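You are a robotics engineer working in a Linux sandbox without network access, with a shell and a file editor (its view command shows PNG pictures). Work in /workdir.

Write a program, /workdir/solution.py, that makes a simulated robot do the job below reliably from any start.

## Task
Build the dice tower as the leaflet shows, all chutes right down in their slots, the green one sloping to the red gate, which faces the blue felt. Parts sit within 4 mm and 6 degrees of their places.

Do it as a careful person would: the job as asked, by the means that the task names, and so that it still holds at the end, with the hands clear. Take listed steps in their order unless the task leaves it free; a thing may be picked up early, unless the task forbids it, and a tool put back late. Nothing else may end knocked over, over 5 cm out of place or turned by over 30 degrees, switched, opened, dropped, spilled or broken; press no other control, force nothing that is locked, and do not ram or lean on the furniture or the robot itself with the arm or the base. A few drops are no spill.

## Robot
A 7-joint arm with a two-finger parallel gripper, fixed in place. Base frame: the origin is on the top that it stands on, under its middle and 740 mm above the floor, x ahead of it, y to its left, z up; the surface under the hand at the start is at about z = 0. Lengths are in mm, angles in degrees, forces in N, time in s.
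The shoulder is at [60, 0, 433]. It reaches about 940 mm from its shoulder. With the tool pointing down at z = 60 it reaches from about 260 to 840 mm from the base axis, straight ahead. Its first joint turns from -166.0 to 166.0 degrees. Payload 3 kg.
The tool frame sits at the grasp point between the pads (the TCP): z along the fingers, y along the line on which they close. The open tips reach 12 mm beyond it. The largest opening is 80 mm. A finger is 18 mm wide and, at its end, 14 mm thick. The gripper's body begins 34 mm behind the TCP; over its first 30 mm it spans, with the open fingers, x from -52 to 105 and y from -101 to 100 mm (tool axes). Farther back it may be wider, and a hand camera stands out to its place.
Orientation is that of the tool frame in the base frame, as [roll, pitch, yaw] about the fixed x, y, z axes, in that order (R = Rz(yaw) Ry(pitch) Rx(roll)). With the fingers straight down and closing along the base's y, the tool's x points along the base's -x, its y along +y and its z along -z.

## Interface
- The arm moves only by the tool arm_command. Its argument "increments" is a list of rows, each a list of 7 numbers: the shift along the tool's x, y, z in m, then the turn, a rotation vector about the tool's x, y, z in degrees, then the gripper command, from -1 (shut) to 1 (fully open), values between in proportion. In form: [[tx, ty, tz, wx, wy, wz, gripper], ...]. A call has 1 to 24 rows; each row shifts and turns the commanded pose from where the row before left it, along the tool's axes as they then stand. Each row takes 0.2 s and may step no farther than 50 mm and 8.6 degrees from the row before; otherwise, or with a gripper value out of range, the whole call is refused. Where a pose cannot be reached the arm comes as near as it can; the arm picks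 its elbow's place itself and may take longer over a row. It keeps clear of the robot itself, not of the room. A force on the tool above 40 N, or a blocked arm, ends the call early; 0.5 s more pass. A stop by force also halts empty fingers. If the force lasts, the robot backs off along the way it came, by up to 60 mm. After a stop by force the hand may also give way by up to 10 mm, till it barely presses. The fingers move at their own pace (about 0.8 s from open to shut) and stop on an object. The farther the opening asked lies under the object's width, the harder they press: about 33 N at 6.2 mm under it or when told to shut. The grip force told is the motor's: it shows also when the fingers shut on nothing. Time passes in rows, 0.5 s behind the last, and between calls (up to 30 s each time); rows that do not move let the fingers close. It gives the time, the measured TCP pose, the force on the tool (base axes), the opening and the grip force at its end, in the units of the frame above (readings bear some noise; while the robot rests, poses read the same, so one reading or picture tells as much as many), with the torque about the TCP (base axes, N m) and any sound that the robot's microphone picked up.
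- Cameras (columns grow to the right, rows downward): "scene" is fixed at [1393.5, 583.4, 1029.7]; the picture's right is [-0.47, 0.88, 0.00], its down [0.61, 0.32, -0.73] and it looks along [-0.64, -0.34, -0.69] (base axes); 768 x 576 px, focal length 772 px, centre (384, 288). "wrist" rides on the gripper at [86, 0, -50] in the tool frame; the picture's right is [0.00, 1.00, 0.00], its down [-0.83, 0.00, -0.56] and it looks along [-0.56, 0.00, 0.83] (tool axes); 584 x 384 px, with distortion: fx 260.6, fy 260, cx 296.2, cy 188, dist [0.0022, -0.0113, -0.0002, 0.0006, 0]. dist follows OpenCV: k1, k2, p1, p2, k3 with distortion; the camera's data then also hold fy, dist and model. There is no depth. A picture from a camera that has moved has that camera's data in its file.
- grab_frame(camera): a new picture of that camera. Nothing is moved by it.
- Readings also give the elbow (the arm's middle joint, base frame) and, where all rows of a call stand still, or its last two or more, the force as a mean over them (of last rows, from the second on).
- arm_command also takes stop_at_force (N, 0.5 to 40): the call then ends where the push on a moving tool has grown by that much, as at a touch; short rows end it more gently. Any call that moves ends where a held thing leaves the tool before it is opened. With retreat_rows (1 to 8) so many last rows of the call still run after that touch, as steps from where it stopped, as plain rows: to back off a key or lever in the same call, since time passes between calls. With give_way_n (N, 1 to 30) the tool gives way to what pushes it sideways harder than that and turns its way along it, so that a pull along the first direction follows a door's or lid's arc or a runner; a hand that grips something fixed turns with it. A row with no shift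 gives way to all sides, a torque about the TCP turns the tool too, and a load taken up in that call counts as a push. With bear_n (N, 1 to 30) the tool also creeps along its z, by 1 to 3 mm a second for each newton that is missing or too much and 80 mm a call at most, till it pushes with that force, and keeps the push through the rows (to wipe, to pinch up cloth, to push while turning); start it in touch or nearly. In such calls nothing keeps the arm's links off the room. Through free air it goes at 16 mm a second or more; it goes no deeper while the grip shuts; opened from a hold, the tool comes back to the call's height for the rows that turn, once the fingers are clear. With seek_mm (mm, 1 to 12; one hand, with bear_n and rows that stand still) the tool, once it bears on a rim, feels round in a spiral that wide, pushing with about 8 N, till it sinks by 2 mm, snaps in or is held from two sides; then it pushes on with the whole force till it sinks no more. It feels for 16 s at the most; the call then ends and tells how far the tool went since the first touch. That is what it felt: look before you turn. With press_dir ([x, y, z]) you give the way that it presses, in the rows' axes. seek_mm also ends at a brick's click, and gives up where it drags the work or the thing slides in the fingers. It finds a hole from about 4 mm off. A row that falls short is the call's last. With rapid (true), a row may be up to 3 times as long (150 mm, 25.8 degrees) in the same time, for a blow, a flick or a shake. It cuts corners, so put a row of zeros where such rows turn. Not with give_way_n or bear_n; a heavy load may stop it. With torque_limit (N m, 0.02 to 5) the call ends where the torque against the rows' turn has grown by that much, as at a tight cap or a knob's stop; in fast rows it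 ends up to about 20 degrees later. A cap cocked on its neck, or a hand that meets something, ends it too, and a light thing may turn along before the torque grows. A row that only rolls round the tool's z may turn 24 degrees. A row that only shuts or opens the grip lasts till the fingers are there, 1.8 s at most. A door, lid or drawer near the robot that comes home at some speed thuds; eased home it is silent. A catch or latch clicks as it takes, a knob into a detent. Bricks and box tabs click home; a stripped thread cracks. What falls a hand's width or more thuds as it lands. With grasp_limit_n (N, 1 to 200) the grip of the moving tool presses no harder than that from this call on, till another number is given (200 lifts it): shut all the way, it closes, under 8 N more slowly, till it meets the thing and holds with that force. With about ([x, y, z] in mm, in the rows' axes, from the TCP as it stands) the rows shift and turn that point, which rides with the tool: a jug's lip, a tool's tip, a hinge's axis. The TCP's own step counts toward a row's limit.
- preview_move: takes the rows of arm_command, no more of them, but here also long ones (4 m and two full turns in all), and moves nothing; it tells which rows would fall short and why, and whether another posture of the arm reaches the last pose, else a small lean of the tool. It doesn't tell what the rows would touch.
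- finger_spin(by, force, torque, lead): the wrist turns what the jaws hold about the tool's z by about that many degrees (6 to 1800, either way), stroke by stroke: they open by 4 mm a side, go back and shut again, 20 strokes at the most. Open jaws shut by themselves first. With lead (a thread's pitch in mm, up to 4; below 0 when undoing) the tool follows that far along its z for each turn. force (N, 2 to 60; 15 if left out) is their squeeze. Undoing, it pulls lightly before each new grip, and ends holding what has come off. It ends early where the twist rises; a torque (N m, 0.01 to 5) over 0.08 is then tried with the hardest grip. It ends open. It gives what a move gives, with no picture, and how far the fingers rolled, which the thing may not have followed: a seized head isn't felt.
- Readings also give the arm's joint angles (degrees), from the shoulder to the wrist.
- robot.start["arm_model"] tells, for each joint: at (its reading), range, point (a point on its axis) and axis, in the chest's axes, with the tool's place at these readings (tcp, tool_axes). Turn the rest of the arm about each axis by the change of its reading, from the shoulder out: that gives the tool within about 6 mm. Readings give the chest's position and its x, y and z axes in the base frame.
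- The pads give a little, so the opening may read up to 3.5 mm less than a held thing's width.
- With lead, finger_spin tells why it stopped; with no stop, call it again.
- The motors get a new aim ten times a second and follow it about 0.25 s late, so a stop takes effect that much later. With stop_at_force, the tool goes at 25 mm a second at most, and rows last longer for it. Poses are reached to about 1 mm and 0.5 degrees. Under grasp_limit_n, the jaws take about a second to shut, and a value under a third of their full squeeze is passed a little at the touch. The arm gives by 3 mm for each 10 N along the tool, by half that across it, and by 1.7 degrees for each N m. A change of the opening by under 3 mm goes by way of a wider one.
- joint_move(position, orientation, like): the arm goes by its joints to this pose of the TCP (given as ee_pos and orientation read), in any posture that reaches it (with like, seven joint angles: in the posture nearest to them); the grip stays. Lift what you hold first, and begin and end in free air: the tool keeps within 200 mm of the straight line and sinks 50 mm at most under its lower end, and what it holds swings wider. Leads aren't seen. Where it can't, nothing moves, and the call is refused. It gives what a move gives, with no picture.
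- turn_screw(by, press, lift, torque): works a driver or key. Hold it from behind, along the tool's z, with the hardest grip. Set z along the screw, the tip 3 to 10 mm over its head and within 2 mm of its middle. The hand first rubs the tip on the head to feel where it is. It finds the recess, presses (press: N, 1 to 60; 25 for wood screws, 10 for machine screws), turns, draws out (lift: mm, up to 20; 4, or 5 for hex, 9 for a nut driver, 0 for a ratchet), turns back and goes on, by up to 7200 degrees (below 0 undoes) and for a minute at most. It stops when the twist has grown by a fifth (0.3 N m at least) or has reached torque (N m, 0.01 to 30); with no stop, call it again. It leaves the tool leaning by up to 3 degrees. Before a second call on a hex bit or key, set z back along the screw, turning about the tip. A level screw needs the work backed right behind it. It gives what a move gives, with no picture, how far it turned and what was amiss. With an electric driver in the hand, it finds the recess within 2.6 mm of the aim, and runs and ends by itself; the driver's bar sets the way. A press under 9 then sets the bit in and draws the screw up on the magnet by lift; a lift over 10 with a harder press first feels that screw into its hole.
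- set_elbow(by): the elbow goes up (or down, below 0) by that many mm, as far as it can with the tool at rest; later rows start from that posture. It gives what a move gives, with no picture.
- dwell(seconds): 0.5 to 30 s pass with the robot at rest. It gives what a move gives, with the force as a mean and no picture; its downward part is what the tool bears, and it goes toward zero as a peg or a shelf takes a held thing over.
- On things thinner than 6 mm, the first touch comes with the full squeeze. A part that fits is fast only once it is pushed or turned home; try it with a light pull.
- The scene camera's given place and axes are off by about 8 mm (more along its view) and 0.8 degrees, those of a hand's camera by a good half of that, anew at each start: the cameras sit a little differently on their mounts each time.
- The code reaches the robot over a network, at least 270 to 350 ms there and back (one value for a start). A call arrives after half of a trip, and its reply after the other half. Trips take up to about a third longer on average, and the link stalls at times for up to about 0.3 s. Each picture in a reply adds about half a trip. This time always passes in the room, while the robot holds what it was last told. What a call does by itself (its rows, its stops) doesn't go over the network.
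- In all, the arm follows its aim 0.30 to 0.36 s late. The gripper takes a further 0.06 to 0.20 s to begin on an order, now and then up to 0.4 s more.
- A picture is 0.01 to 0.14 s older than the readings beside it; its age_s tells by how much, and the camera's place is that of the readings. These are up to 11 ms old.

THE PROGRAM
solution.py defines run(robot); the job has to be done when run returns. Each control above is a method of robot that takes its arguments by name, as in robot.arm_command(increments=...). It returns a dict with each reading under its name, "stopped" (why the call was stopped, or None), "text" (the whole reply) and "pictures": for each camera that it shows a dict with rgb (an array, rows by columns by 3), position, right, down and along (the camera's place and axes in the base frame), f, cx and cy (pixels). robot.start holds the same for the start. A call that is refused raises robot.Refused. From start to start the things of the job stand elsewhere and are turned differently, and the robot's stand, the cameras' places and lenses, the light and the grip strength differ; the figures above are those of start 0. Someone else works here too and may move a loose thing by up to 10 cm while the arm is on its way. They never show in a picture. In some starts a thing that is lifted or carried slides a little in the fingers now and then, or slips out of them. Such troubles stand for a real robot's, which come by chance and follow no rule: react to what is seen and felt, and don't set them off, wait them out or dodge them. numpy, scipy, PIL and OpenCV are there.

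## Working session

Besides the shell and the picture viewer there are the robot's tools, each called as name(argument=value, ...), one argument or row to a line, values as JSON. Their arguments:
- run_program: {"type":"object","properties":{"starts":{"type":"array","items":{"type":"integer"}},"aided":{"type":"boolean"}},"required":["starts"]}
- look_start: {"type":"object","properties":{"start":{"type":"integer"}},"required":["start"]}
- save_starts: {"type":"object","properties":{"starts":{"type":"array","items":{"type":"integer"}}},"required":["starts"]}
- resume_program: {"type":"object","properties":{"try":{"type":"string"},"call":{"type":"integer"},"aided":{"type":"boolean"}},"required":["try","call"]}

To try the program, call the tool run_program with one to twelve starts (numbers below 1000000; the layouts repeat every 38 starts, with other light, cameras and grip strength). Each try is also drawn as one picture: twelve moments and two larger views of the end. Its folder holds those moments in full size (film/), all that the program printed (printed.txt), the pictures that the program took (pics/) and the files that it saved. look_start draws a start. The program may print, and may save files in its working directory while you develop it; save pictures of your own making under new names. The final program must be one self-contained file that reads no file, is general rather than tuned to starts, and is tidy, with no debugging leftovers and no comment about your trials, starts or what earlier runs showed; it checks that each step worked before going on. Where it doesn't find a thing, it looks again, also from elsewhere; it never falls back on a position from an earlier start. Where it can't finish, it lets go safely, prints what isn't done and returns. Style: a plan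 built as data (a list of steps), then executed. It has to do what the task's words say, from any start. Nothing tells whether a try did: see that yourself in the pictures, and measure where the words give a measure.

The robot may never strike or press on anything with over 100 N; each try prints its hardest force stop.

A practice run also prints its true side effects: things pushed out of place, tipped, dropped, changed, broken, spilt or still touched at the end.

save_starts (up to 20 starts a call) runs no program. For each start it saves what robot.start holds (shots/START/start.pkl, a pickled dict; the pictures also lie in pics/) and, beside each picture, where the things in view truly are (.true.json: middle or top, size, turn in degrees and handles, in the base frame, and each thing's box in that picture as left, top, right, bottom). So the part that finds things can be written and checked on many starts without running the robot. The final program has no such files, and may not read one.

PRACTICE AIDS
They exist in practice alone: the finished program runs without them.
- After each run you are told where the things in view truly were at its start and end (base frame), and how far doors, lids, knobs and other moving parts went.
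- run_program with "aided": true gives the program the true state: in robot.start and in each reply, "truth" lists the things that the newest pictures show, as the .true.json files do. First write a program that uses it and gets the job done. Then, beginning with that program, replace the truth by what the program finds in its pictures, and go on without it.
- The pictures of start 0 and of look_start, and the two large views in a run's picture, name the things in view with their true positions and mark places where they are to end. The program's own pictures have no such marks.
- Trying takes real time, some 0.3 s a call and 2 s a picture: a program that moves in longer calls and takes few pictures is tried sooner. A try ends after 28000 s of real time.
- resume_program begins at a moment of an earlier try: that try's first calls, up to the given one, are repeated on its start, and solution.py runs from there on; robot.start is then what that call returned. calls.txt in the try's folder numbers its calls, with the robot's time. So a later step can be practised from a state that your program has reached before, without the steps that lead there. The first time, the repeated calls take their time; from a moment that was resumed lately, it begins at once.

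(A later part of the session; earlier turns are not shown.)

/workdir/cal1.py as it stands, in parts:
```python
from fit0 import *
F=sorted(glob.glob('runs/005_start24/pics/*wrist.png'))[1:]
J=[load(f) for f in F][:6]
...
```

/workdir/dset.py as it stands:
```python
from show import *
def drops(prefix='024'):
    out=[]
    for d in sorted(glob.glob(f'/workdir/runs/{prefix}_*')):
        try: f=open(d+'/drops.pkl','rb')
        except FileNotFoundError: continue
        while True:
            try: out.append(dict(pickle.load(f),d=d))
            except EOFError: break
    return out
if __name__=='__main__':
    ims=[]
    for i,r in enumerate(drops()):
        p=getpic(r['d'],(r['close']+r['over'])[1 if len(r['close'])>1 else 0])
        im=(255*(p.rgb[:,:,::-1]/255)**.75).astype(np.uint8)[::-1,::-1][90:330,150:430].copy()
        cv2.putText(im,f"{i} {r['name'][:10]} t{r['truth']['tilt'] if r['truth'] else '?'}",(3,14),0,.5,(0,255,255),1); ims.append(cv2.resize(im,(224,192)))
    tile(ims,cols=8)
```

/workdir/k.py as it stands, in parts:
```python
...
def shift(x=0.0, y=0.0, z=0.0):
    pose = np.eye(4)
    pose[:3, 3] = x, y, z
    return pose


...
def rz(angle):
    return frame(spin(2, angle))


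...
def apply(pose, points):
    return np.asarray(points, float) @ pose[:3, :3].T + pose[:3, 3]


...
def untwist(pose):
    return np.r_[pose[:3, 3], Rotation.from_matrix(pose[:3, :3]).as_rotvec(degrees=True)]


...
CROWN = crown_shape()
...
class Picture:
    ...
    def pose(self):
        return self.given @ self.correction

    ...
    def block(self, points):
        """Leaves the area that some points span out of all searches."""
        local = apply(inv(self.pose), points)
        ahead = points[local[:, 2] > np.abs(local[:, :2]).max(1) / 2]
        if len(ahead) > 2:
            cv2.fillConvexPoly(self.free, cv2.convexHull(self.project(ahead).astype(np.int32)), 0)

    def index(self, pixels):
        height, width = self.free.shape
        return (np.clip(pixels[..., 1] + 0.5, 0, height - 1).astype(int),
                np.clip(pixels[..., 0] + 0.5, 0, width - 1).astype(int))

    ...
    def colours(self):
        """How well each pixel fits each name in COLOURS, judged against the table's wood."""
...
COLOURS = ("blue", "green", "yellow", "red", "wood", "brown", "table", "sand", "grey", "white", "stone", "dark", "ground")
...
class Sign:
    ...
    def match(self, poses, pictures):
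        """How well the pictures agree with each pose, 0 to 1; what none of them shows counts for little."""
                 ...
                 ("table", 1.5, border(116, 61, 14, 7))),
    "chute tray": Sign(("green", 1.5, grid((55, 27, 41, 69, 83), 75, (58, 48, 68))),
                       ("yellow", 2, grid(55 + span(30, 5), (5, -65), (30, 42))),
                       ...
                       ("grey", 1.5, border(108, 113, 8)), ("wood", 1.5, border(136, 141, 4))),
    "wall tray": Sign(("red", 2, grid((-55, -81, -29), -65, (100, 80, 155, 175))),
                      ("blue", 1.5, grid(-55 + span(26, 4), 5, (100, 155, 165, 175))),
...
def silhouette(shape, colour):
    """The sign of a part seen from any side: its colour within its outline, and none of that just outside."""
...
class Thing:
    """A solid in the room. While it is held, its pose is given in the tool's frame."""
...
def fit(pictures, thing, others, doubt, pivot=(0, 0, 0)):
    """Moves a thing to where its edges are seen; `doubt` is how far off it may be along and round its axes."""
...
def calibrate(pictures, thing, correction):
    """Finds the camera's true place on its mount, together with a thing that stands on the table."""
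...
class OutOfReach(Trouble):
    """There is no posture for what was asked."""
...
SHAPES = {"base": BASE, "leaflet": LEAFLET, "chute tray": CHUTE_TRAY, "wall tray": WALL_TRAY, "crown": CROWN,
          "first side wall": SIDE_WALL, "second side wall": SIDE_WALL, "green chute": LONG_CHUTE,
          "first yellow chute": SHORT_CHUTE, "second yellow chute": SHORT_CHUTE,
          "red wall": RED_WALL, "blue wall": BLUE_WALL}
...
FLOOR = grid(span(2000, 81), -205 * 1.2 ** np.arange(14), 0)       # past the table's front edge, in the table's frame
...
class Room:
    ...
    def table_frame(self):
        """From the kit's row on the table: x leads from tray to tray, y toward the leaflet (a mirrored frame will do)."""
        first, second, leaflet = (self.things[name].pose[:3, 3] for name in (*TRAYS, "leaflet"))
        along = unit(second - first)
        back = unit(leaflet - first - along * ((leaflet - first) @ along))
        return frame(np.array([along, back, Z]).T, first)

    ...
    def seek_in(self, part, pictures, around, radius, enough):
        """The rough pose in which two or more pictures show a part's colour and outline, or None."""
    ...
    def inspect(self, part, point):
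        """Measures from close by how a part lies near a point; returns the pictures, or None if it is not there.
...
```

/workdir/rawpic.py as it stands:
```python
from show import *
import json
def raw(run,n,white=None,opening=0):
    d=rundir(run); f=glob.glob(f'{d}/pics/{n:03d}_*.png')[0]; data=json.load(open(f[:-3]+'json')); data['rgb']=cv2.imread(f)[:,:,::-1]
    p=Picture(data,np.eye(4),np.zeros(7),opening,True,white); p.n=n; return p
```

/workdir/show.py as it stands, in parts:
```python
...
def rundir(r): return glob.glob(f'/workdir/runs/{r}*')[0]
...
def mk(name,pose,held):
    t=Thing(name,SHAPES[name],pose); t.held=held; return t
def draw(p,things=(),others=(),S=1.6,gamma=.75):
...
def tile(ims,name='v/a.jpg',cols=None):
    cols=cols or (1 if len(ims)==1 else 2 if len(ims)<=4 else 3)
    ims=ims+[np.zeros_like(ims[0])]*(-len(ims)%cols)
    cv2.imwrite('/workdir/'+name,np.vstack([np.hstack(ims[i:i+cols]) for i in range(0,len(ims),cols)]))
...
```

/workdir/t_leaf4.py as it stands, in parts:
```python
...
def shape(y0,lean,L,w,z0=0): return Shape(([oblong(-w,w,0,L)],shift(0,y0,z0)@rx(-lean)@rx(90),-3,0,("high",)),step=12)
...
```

View /workdir/v/a.jpg

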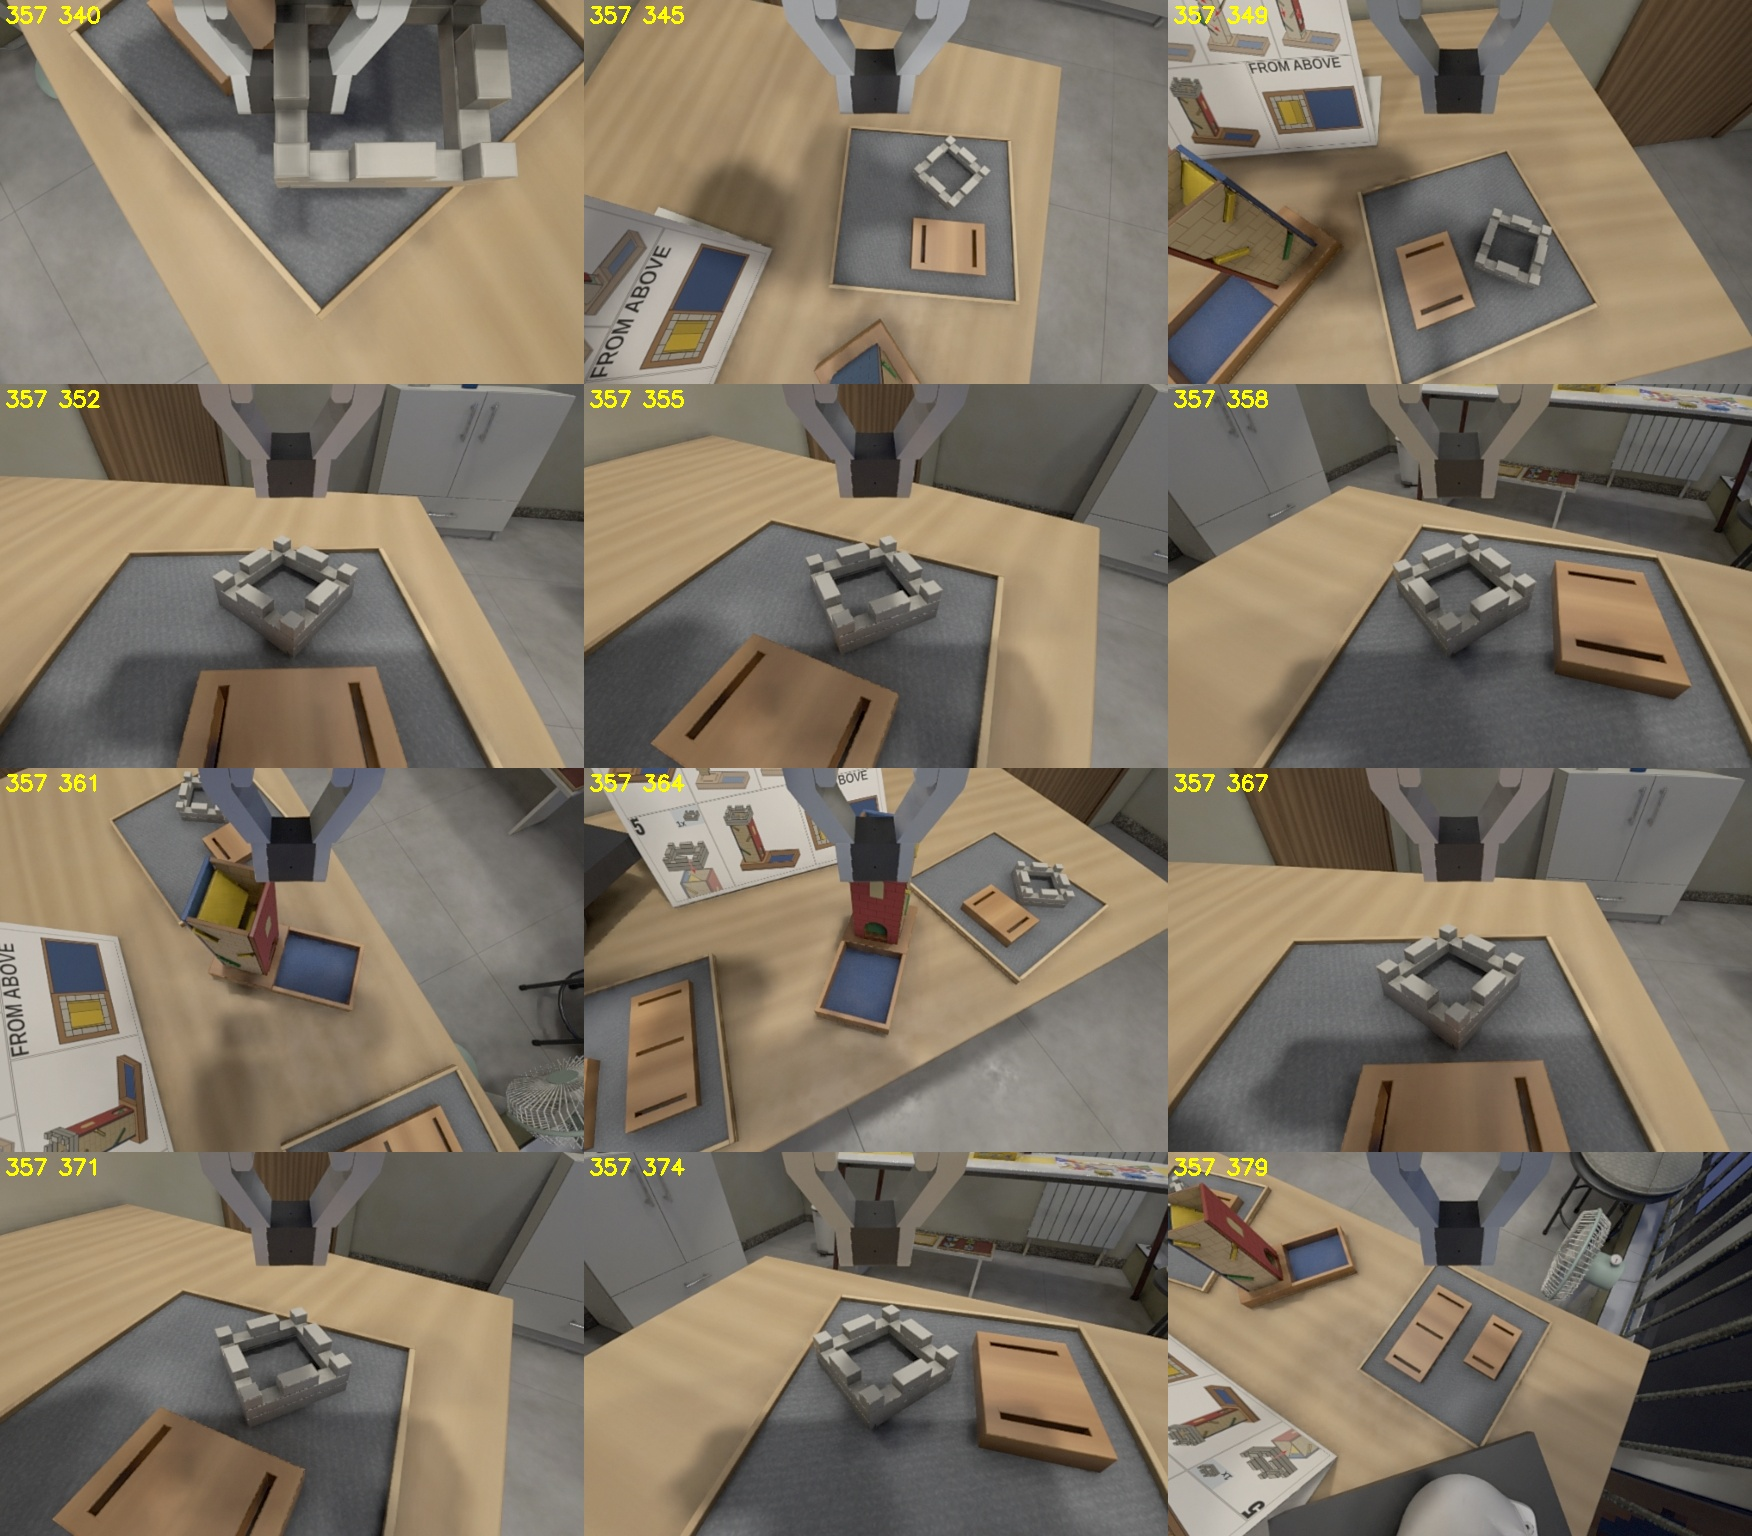

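View /workdir/v/b.jpg

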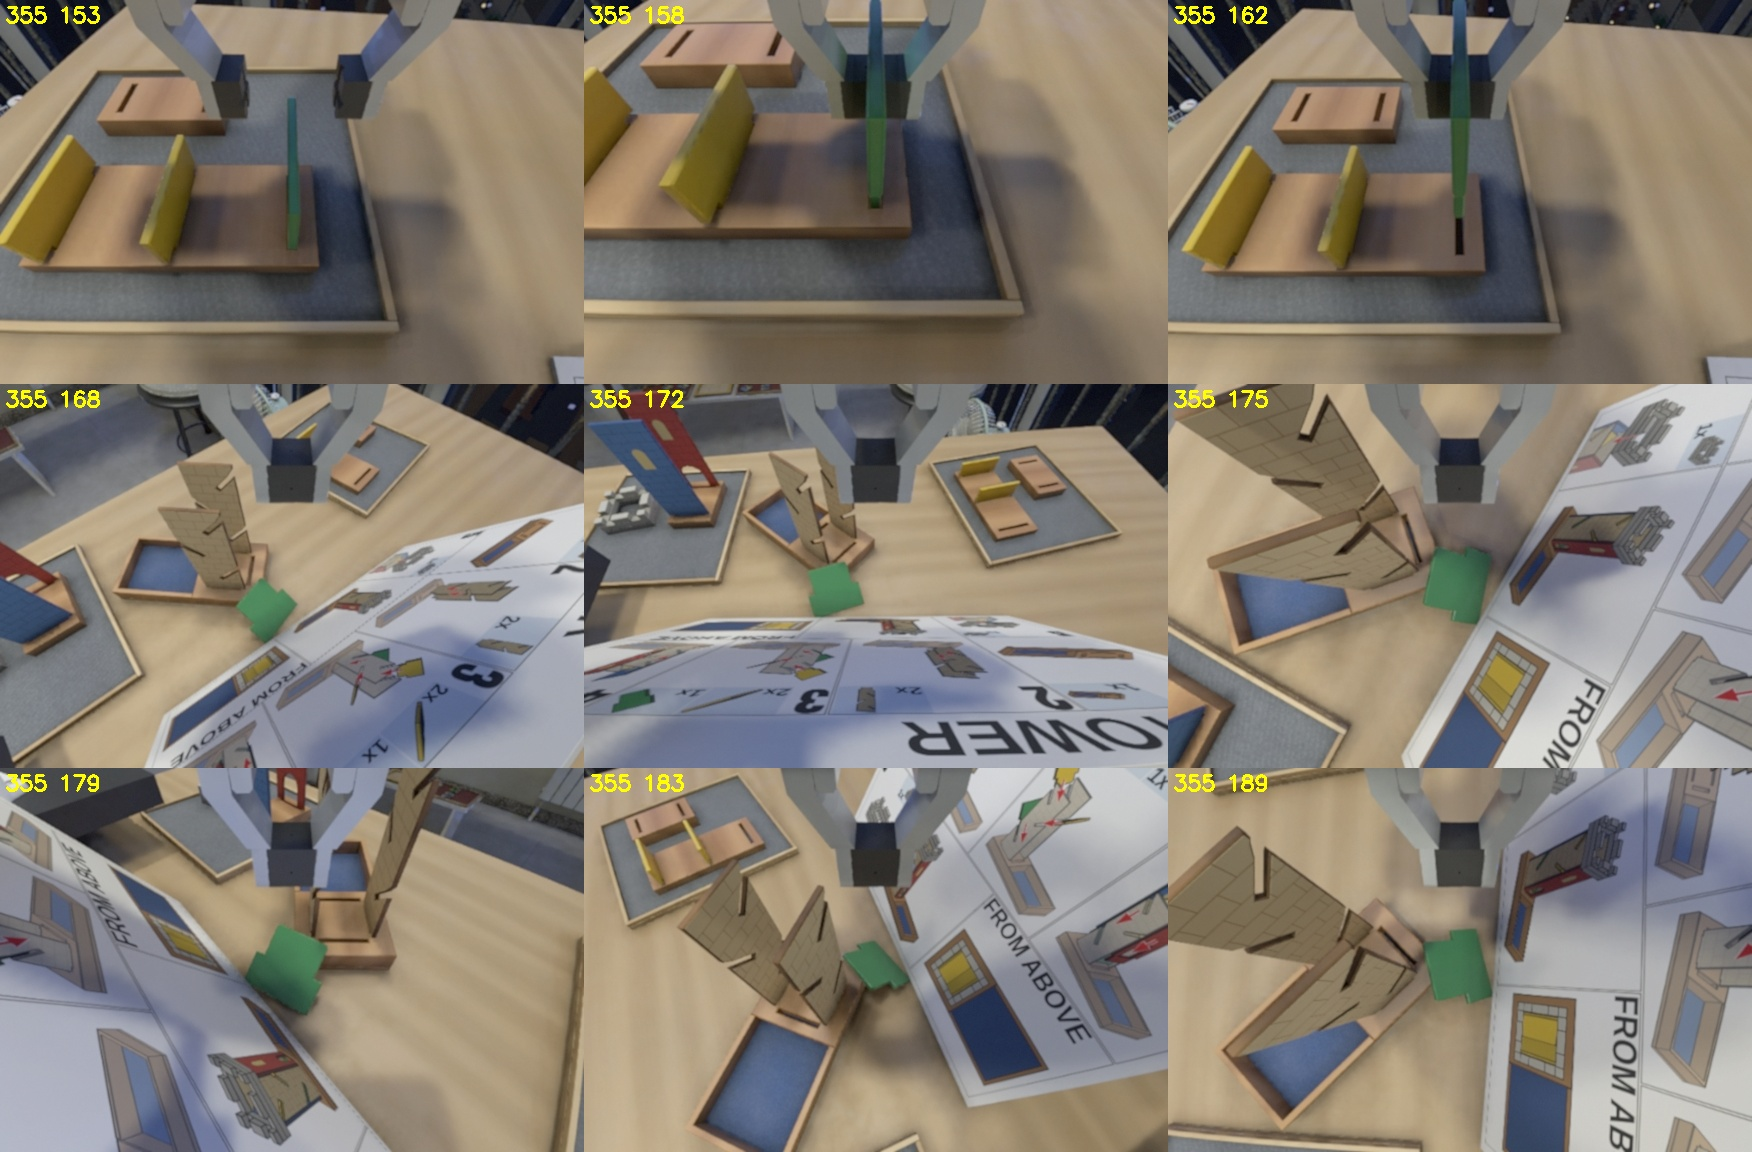

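```bash
cd /workdir && ls runs/047_start357/pics | grep png | head -14 | tr '\n' ' '; cat > t_357.py <<'EOF'
from rawpic import *
import k
np.set_printoptions(precision=2,suppress=True,linewidth=200)
k.trace=print
r='047_start357'
ns=sorted(int(f.split('/')[-1][:3]) for f in glob.glob(rundir(r)+'/pics/*wrist.png'))
white=raw(r,ns[1],opening=80).white
P=[raw(r,n,white,80) for n in ns[2:6]]
corr=np.eye(4)
for p in P: p.correction=corr
base=mk('base',shift(557,173)@rz(-86),False)
print(ns[:8],calibrate(P,base,corr),untwist(corr))
def pic(n):
    p=raw(r,n,white,0); p.correction=corr; return p
class R(Handler):
    def __init__(s,P):
        s.P=list(P); s.things={n:Thing(n,sh) for n,sh in SHAPES.items()}; s.racked=set(); s.built=[]
        s.things['base'].pose=base.pose; s.things['chute tray'].pose=shift(311,-75)@rz(41); s.things['leaflet'].pose=shift(288,374)@rz(41)
        s.things['wall tray'].pose=shift(757,298)@rz(55)@shift(55,65)
    def look(s,*a):
        if not s.P: raise OutOfReach()
        return s.P.pop(0)
B=R([pic(n) for n in (352,355,358)]); c=B.things['crown']
rough=B.seek_in(c,[pic(345),pic(349)],np.array([790,400,0]),320,.6); print(rough)
print(bool(B.inspect(c,apply(rough,c.shape.middle))))
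P=[pic(n) for n in (352,355,358)]
c.pose=shift(790,406,8.4)@rz(14); print(fit(P,c,[],[2]*6), silhouette(CROWN,'stone').match(c.pose[None],P))
ims=[draw(p,[c],S=1) for p in P]
for p in P:
    p.block(apply(B.table_frame(),FLOOR))
    ims.append(np.repeat((255*p.colours()[COLOURS.index('stone')]*p.free+60*(1-p.free)).astype(np.uint8)[::-1,::-1,None],3,2))
tile(ims)
EOF
python3 t_357.py
```

```text
000_scene.png 000_wrist.png 005_scene.png 009_wrist.png 012_wrist.png 016_wrist.png 020_wrist.png 024_wrist.png 028_wrist.png 032_wrist.png 038_wrist.png 042_wrist.png 048_wrist.png 056_wrist.png [0, 9, 12, 16, 20, 24, 28, 32] [np.float64(0.6988604330839332), np.float64(0.7503922243634469), np.float64(0.7801313516698032), np.float64(0.7452944624387866)] [ 1.06 -0.87 -4.75 -0.05  0.02  0.47]
seek crown 0.944946216085018 [794.35 407.72  28.62]
[[  0.23   0.97   0.09 793.08]
 [ -0.94   0.25  -0.24 411.3 ]
 [ -0.25  -0.02   0.97  14.21]
 [  0.     0.     0.     1.  ]]
seek crown 0.6868414306360432 [795.38 406.68  30.46]
False
Fit(quality=np.float64(0.7263671726190433), count=791, moved=array([ 0.73, -0.8 , -0.14,  0.2 , -0.  , -0.48]), spread=array([0.09, 0.08, 0.08, 0.14, 0.14, 0.09])) [0.48]
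```

View /workdir/v/a.jpg

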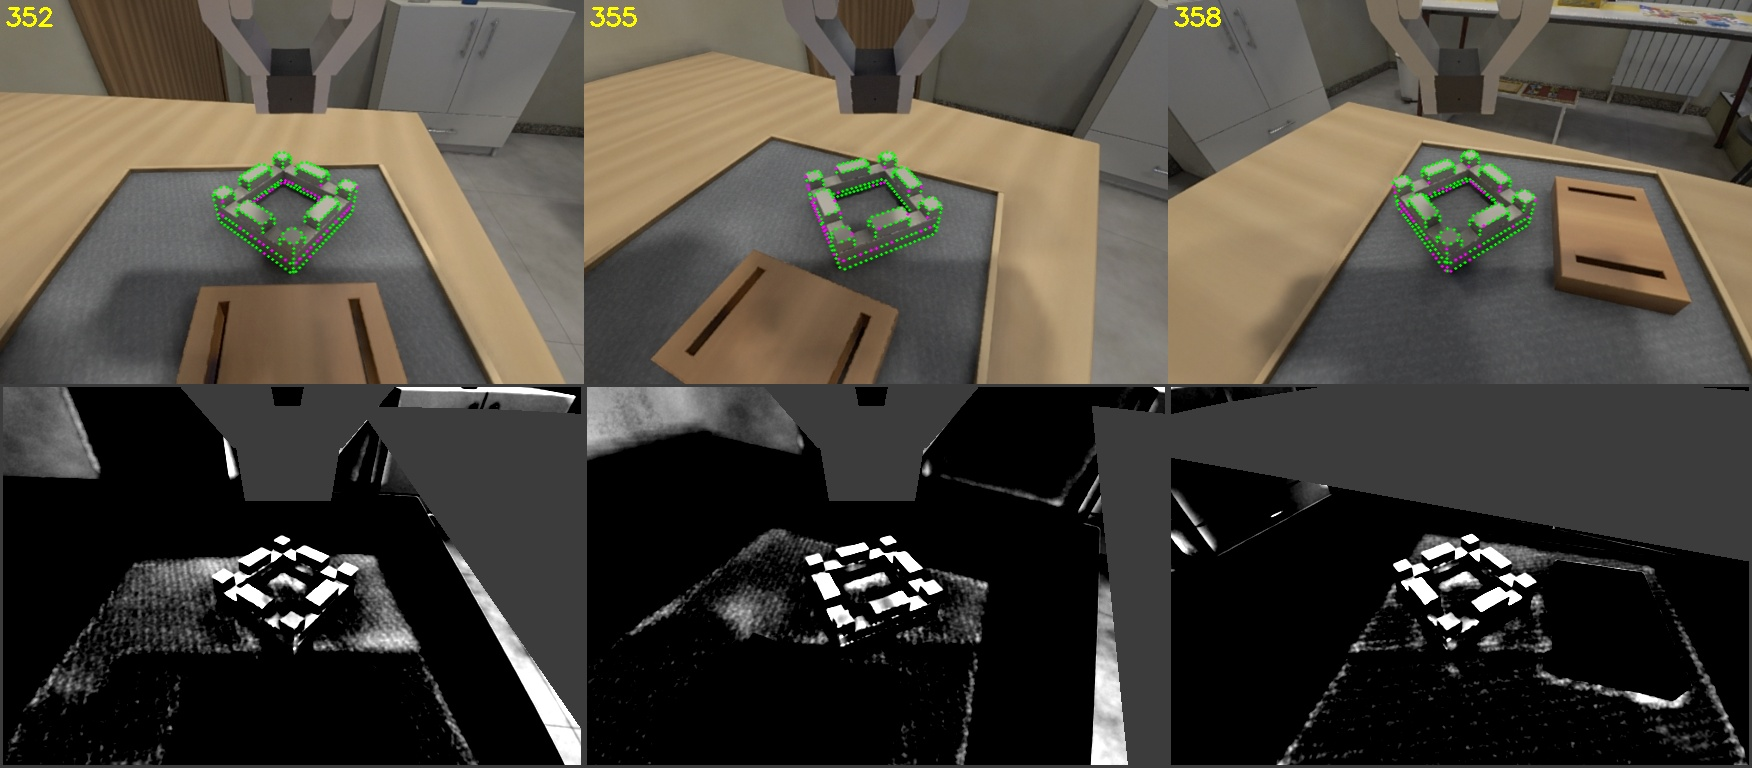

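```bash
cd /workdir && for f in $(grep -l "held thing left" runs/0[12349]*/trace.txt); do echo "== $f"; grep -B40 -m1 "STOP.*held thing left" $f | grep -v " fit \| pic \|TRUTH" | awk '/closed/{b=""} {b=b"\n"$0} END{print b}' | cut -c1-150 | tail -5; grep -A60 -m1 "STOP.*held thing left" $f | grep -m1 "TESTDROP\|inspect"; done 2>&1 | grep -v "^$" | awk '/^==/{if(b!="" && b!~/TESTDROP/)print b; b=""} {b=b"\n"$0} END{print b}' | grep -v "^$" | head -130; cat rsim.py
```

```text
== runs/020_start51/trace.txt
[125] closed 4.50
[126] in hand [-1.53  0.27  0.39  0.12 -0.02  0.1 ]
[130]   hop [  7.5  29.1  -1.8 102.8  14.3  28.9  30.8] [774.2  78.3 307.9] 5.10 263.50
[131] STOP joint_move the held thing left the tool; the commanded pose is now the  [0.00 -0.10 -0.30] [-0.02 0.02 0.01]
== runs/020_start58/trace.txt
[286] closed 10.70
[287] in hand [ 0.69 -0.51  0.43 -0.15  0.01 -0.28]
[291] STOP joint_move the held thing left the tool; the commanded pose is now the  [0.40 -1.50 0.20] [0.00 0.00 0.03]
== runs/022_start71/trace.txt
[97] closed 4.60
[98] in hand [ 0.22  0.16  0.51  0.02 -0.09 -0.06]
[102]   hop [  50.7  -26.3  -45.5  152.3  113.9  -24.  -158.1] [452.6 -76.9 356.4] 4.60 231.90
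[103] NOTE hop by rows
[104] STOP arm_command stopped in row 9: the held thing left the tool; the commande [0.00 0.60 -0.70] [-0.01 0.01 0.01]
== runs/026_start70/trace.txt
[44] closed 4.60
[45] in hand [-0.41  0.79  0.66  0.18  0.3   0.  ]
[49] STOP joint_move the held thing left the tool; the commanded pose is now the  [-0.40 0.10 -0.30] [-0.01 -0.01 0.02]
[66] inspect 0.37 [674.86 302.97  23.04] [0.32 0.95 0.  ]
== runs/027_start101/trace.txt
[229]   hop [ -10.    32.2   55.5  140.7  -72.1   58.5 -194.7] [374.2 270.3 153.8] 73.00 544.70
[230]   hop [ -37.8   29.9   64.7  121.6  -15.2   59.4 -146.1] [522.2 240.1 285.7] 73.00 547.40
[230] REFUSED joint_move it found no way there; nothing moved [ -37.8   29.9   64.7  121.6  -15.2   59.4 -146.1] [-3.44 72.8  28.3  70.44 43.96 50.61 
[230] NOTE hop by rows
[232] STOP arm_command stopped in row 24: the held thing left the tool; the command [-0.30 -0.50 0.30] [-0.01 0.02 -0.01]
[248] inspect 0.69 [804.65 399.09  28.37] [ 0.    1.   -0.01]
== runs/027_start108/trace.txt
[117] closed 4.50
[118] in hand [-0.81  0.82 -0.44  0.1   0.06 -0.16]
[122] STOP joint_move the held thing left the tool; the commanded pose is now the  [-0.40 0.40 -0.20] [0.01 0.00 0.01]
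[138] inspect 0.82 [377.35 116.84   9.4 ] [ 0.    0.98 -0.22]
== runs/033_start122/trace.txt
[149] closed 54.80
[150] in hand [-0.16 -0.67  2.02  0.01  0.27  0.01]
[154]   hop [  24.9   38.9   11.9  107.2  -13.4   43.6 -140.1] [547.1 354.4 143.5] 54.80 527.60
[155] STOP joint_move the held thing left the tool; the commanded pose is now the  [0.00 -0.40 -0.80] [-0.04 0.01 0.03]
[171] inspect 0.76 [420.8  277.89   1.97] [0.02 1.   0.01]
== runs/033_start123/trace.txt
[179] closed 4.50
[180] in hand [-0.32  0.25  0.4  -0.01  0.22  0.19]
[182] STOP arm_command stopped in row 6: the held thing left the tool; the commande [0.60 0.40 1.10] [0.01 0.00 0.00]
[198] inspect 0.77 [420.54 -21.8   28.68] [-0.   -0.01  1.  ]
== runs/033_start131/trace.txt
[114] closed 4.60
[115] in hand [ 0.38 -0.5   0.15 -0.26 -0.12  0.12]
[119] STOP joint_move the held thing left the tool; the commanded pose is now the  [-0.20 -0.40 0.20] [0.00 -0.01 0.01]
[138] inspect 0.79 [468.68 101.08  17.55] [ 0.   -0.88 -0.48]
== runs/034_start138/trace.txt
[213] closed 73.10
[214] in hand [-0.63  1.13  3.41  0.03  0.19 -0.  ]
[218]   hop [-48.3  19.5  12.3 151.3  49.7  48.4 -95.1] [ 356.9 -102.5  135.1] 73.10 548.30
[219] STOP joint_move the held thing left the tool; the commanded pose is now the  [0.40 -0.10 0.70] [0.00 0.00 -0.01]
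[237] inspect 0.72 [218.65   7.51   2.26] [ 0.01  1.   -0.01]
== runs/044_start337/trace.txt
[294] closed 4.40
[295] in hand [ 0.35  0.99 -0.19  0.23 -0.06  0.15]
[299]   hop [ 29.8  24.9  -1.7 105.7  -0.2  49.7  39.7] [624.9 300.6 290.3] 0.30 623.30
[299] SOUND heard thud
[300] STOP joint_move the held thing left the tool; the commanded pose is now the  [-0.60 0.60 -0.60] [0.02 0.03 -0.03]
[316] inspect 0.68 [713.86 341.49  25.15] [0.14 0.96 0.23]
== runs/045_start160/trace.txt
[155] closed 4.60
[156] in hand [ 0.3  -0.47  0.    0.05  0.18 -0.18]
[158] STOP arm_command stopped in row 6: the held thing left the tool; the commande [0.30 0.70 0.00] [0.00 -0.02 0.01]
[174] inspect 0.74 [735.51 307.98  28.52] [ 0.   -0.01  1.  ]
== runs/045_start162/trace.txt
[145] closed 4.70
[146] in hand [-0.84  0.63 -0.19 -0.13  0.22 -0.29]
[150] STOP joint_move the held thing left the tool; the commanded pose is now the  [-0.70 -0.10 0.30] [0.02 0.00 0.00]
[167] inspect 0.79 [365.06 -26.06  54.47] [-0. -0.  1.]
== runs/046_start176/trace.txt
[305] closed 11.10
[306] in hand [ 0.28  1.12 -0.21  0.05  0.11 -0.19]
[310]   hop [ 33.1  31.8  -3.6  97.3 -20.8  54.9 -63.8] [659.6 291.6 275.2] 11.10 637.00
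[311] STOP joint_move the held thing left the tool; the commanded pose is now the  [-0.40 -0.80 0.60] [0.00 -0.02 0.02]
[328] inspect 0.74 [704.9  184.18  15.27] [-0. -0.  1.]
"""offline rescue: rsim.py real|flat indices"""
import sim,k
from sim import *
from dset import drops
import re
class Fake2(Fake):
    def arm_command(s,increments,**kw):
        p=tool_pose(s.q); part=s.B.in_hand()
        for r in increments:
            p=p@twist(np.r_[np.array(r[:3])*1000,r[3:6]]); s.q=track([s.q],p,20)[0][0]; s.w=max((r[6]+1)*40,s.thick); s.chk(s.q[None])
            if part and kw.get('stop_at_force') and (p[:3,:3]@r[:3])[2]<0:
                pts=apply(p@part.pose,part.shape.points)
                if pts[:,2].min()<s.B.ground(pts.mean(0))-.3 and not s.infeel: return dict(s.reply(),stopped='force')
        return s.reply()
class Sim2(Sim):
    def seek(s,part,last):
        part.pose=s.true if part.pose is None else part.pose
        c=apply(part.pose,part.shape.middle); n=0
        for t,e,d in CLOSE_VIEWS:
            with contextlib.suppress(OutOfReach): s.look(c,outward(c,*t),e,d); n+=1
        if n<2: raise Trouble('views')
        return []
    def take(s,part,grip,*a):
        s.hand.robot.thick=grip.width; s.hand.robot.infeel=False; return super().take(part,grip,*a)
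    def drag(s,part):
        s.hand.robot.thick=0; f=s.hand.feel; s.hand.feel=lambda *a,**kw: (s.hand.move(up(20)@a[0]),True)[1]
        try: super().drag(part)
        finally: del s.hand.feel
    def feel_in(s,*a):
        s.hand.robot.infeel=True; super().feel_in(*a); s.hand.robot.infeel=False
ORDER=list(FITTINGS)
def prepare(n,name):
    R_=Fake2(n); B=setup(n,Sim2,R_); R_.B=B; R_.thick=5; R_.infeel=False
    B.hand.hop(np.r_[heading(B.tower[:3,3]-SHOULDER),RAISED])
    B.make_room(CHUTES)
    for o in ORDER[:ORDER.index(name)+1]:
        if o in B.racked: B.racked.remove(o); B.slots[o]=B.things[o].pose
        if o!=name: B.things[o].pose=B.tower@FITTINGS[o].seats[0]; B.built.append(o)
    B.things[name].pose=None
    return B
def attempt(tag,B,name,pose):
    t0=time.time(); B.true=pose; B.astray[name]=pose[:3,3]; notes.clear(); c=apply(pose,SHAPES[name].middle)
    for _ in range(2):
        try: B.install(name); out='ok'; break
        except Trouble as e:
            out='!! '+str(e)
            if 'stood up' not in out: break
    txt=' '.join(((f'G(w{a[3]:.0f} {a[4]:.2f})' if a[3] else '-') if a[0]=='grip' else f'DRAG{np.linalg.norm(a[2][:2]):.0f}/{a[3]}' if a[0]=='drag' else 'TOWER' if a[1] else 'RACK' if a[2] else 'UPRIGHT' if a[4][2]>.9 else 'LYING') for a in notes)
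    print(tag,name[:13],c.round(),'r%.0f'%np.hypot(*c[:2]),'z:',pose[2,:3].round(2).tolist(),out,txt,'%.0fs'%(time.time()-t0),flush=True)
k.trace=lambda *a: notes.append(a) if a[0] in('grip','put down','drag') else None
if __name__=='__main__':
  if sys.argv[1]=='real':
    D=drops(); F=pickle.load(open('fallen.pkl','rb'))
    for i in map(int,sys.argv[2:]):
        if i not in F: continue
        r=D[i]; n=int(re.findall(r'start(\d+)',r['d'])[0])%38; B=prepare(n,r['name']); pose=F[i]
        if not B.is_clear(apply(pose,SHAPES[r['name']].points)+1.5*Z,r['name']): print(i,'collides'); continue
        attempt(f'{i} L{n}',B,r['name'],pose)
  else:
    for i in map(int,sys.argv[2:]):
        rng=np.random.default_rng(i); n=i%38; name=ORDER[i%8]; B=prepare(n,name); sh=SHAPES[name]
        a=(B.slots.get(name) if name!='crown' else L[n]['crown'])[:3,3]; b=B.tower[:3,3]
        for _ in range(999):
            spot=(a+(b-a)*rng.uniform()+rng.normal(0,60,3))*[1,1,0]
            st=rng.choice(lying(sh)+([DOWN,np.eye(4)] if sh is CROWN else []))
            half=np.abs(st[:3,:3])@sh.half
            pose=shift(*spot[:2],B.ground(spot)+half[2])@rz(rng.uniform(0,360))@st@shift(*-sh.middle)
            P=apply(pose,sh.points)
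            if B.is_clear(P+.7*Z,name) and box_clearance(np.pad(P,((0,0),(0,1)))[None],STAND)[0]>0 and apply(inv(B.table_frame()),P)[:,1].min()>-170: break
        attempt(f'{i} L{n}',B,name,pose)
```

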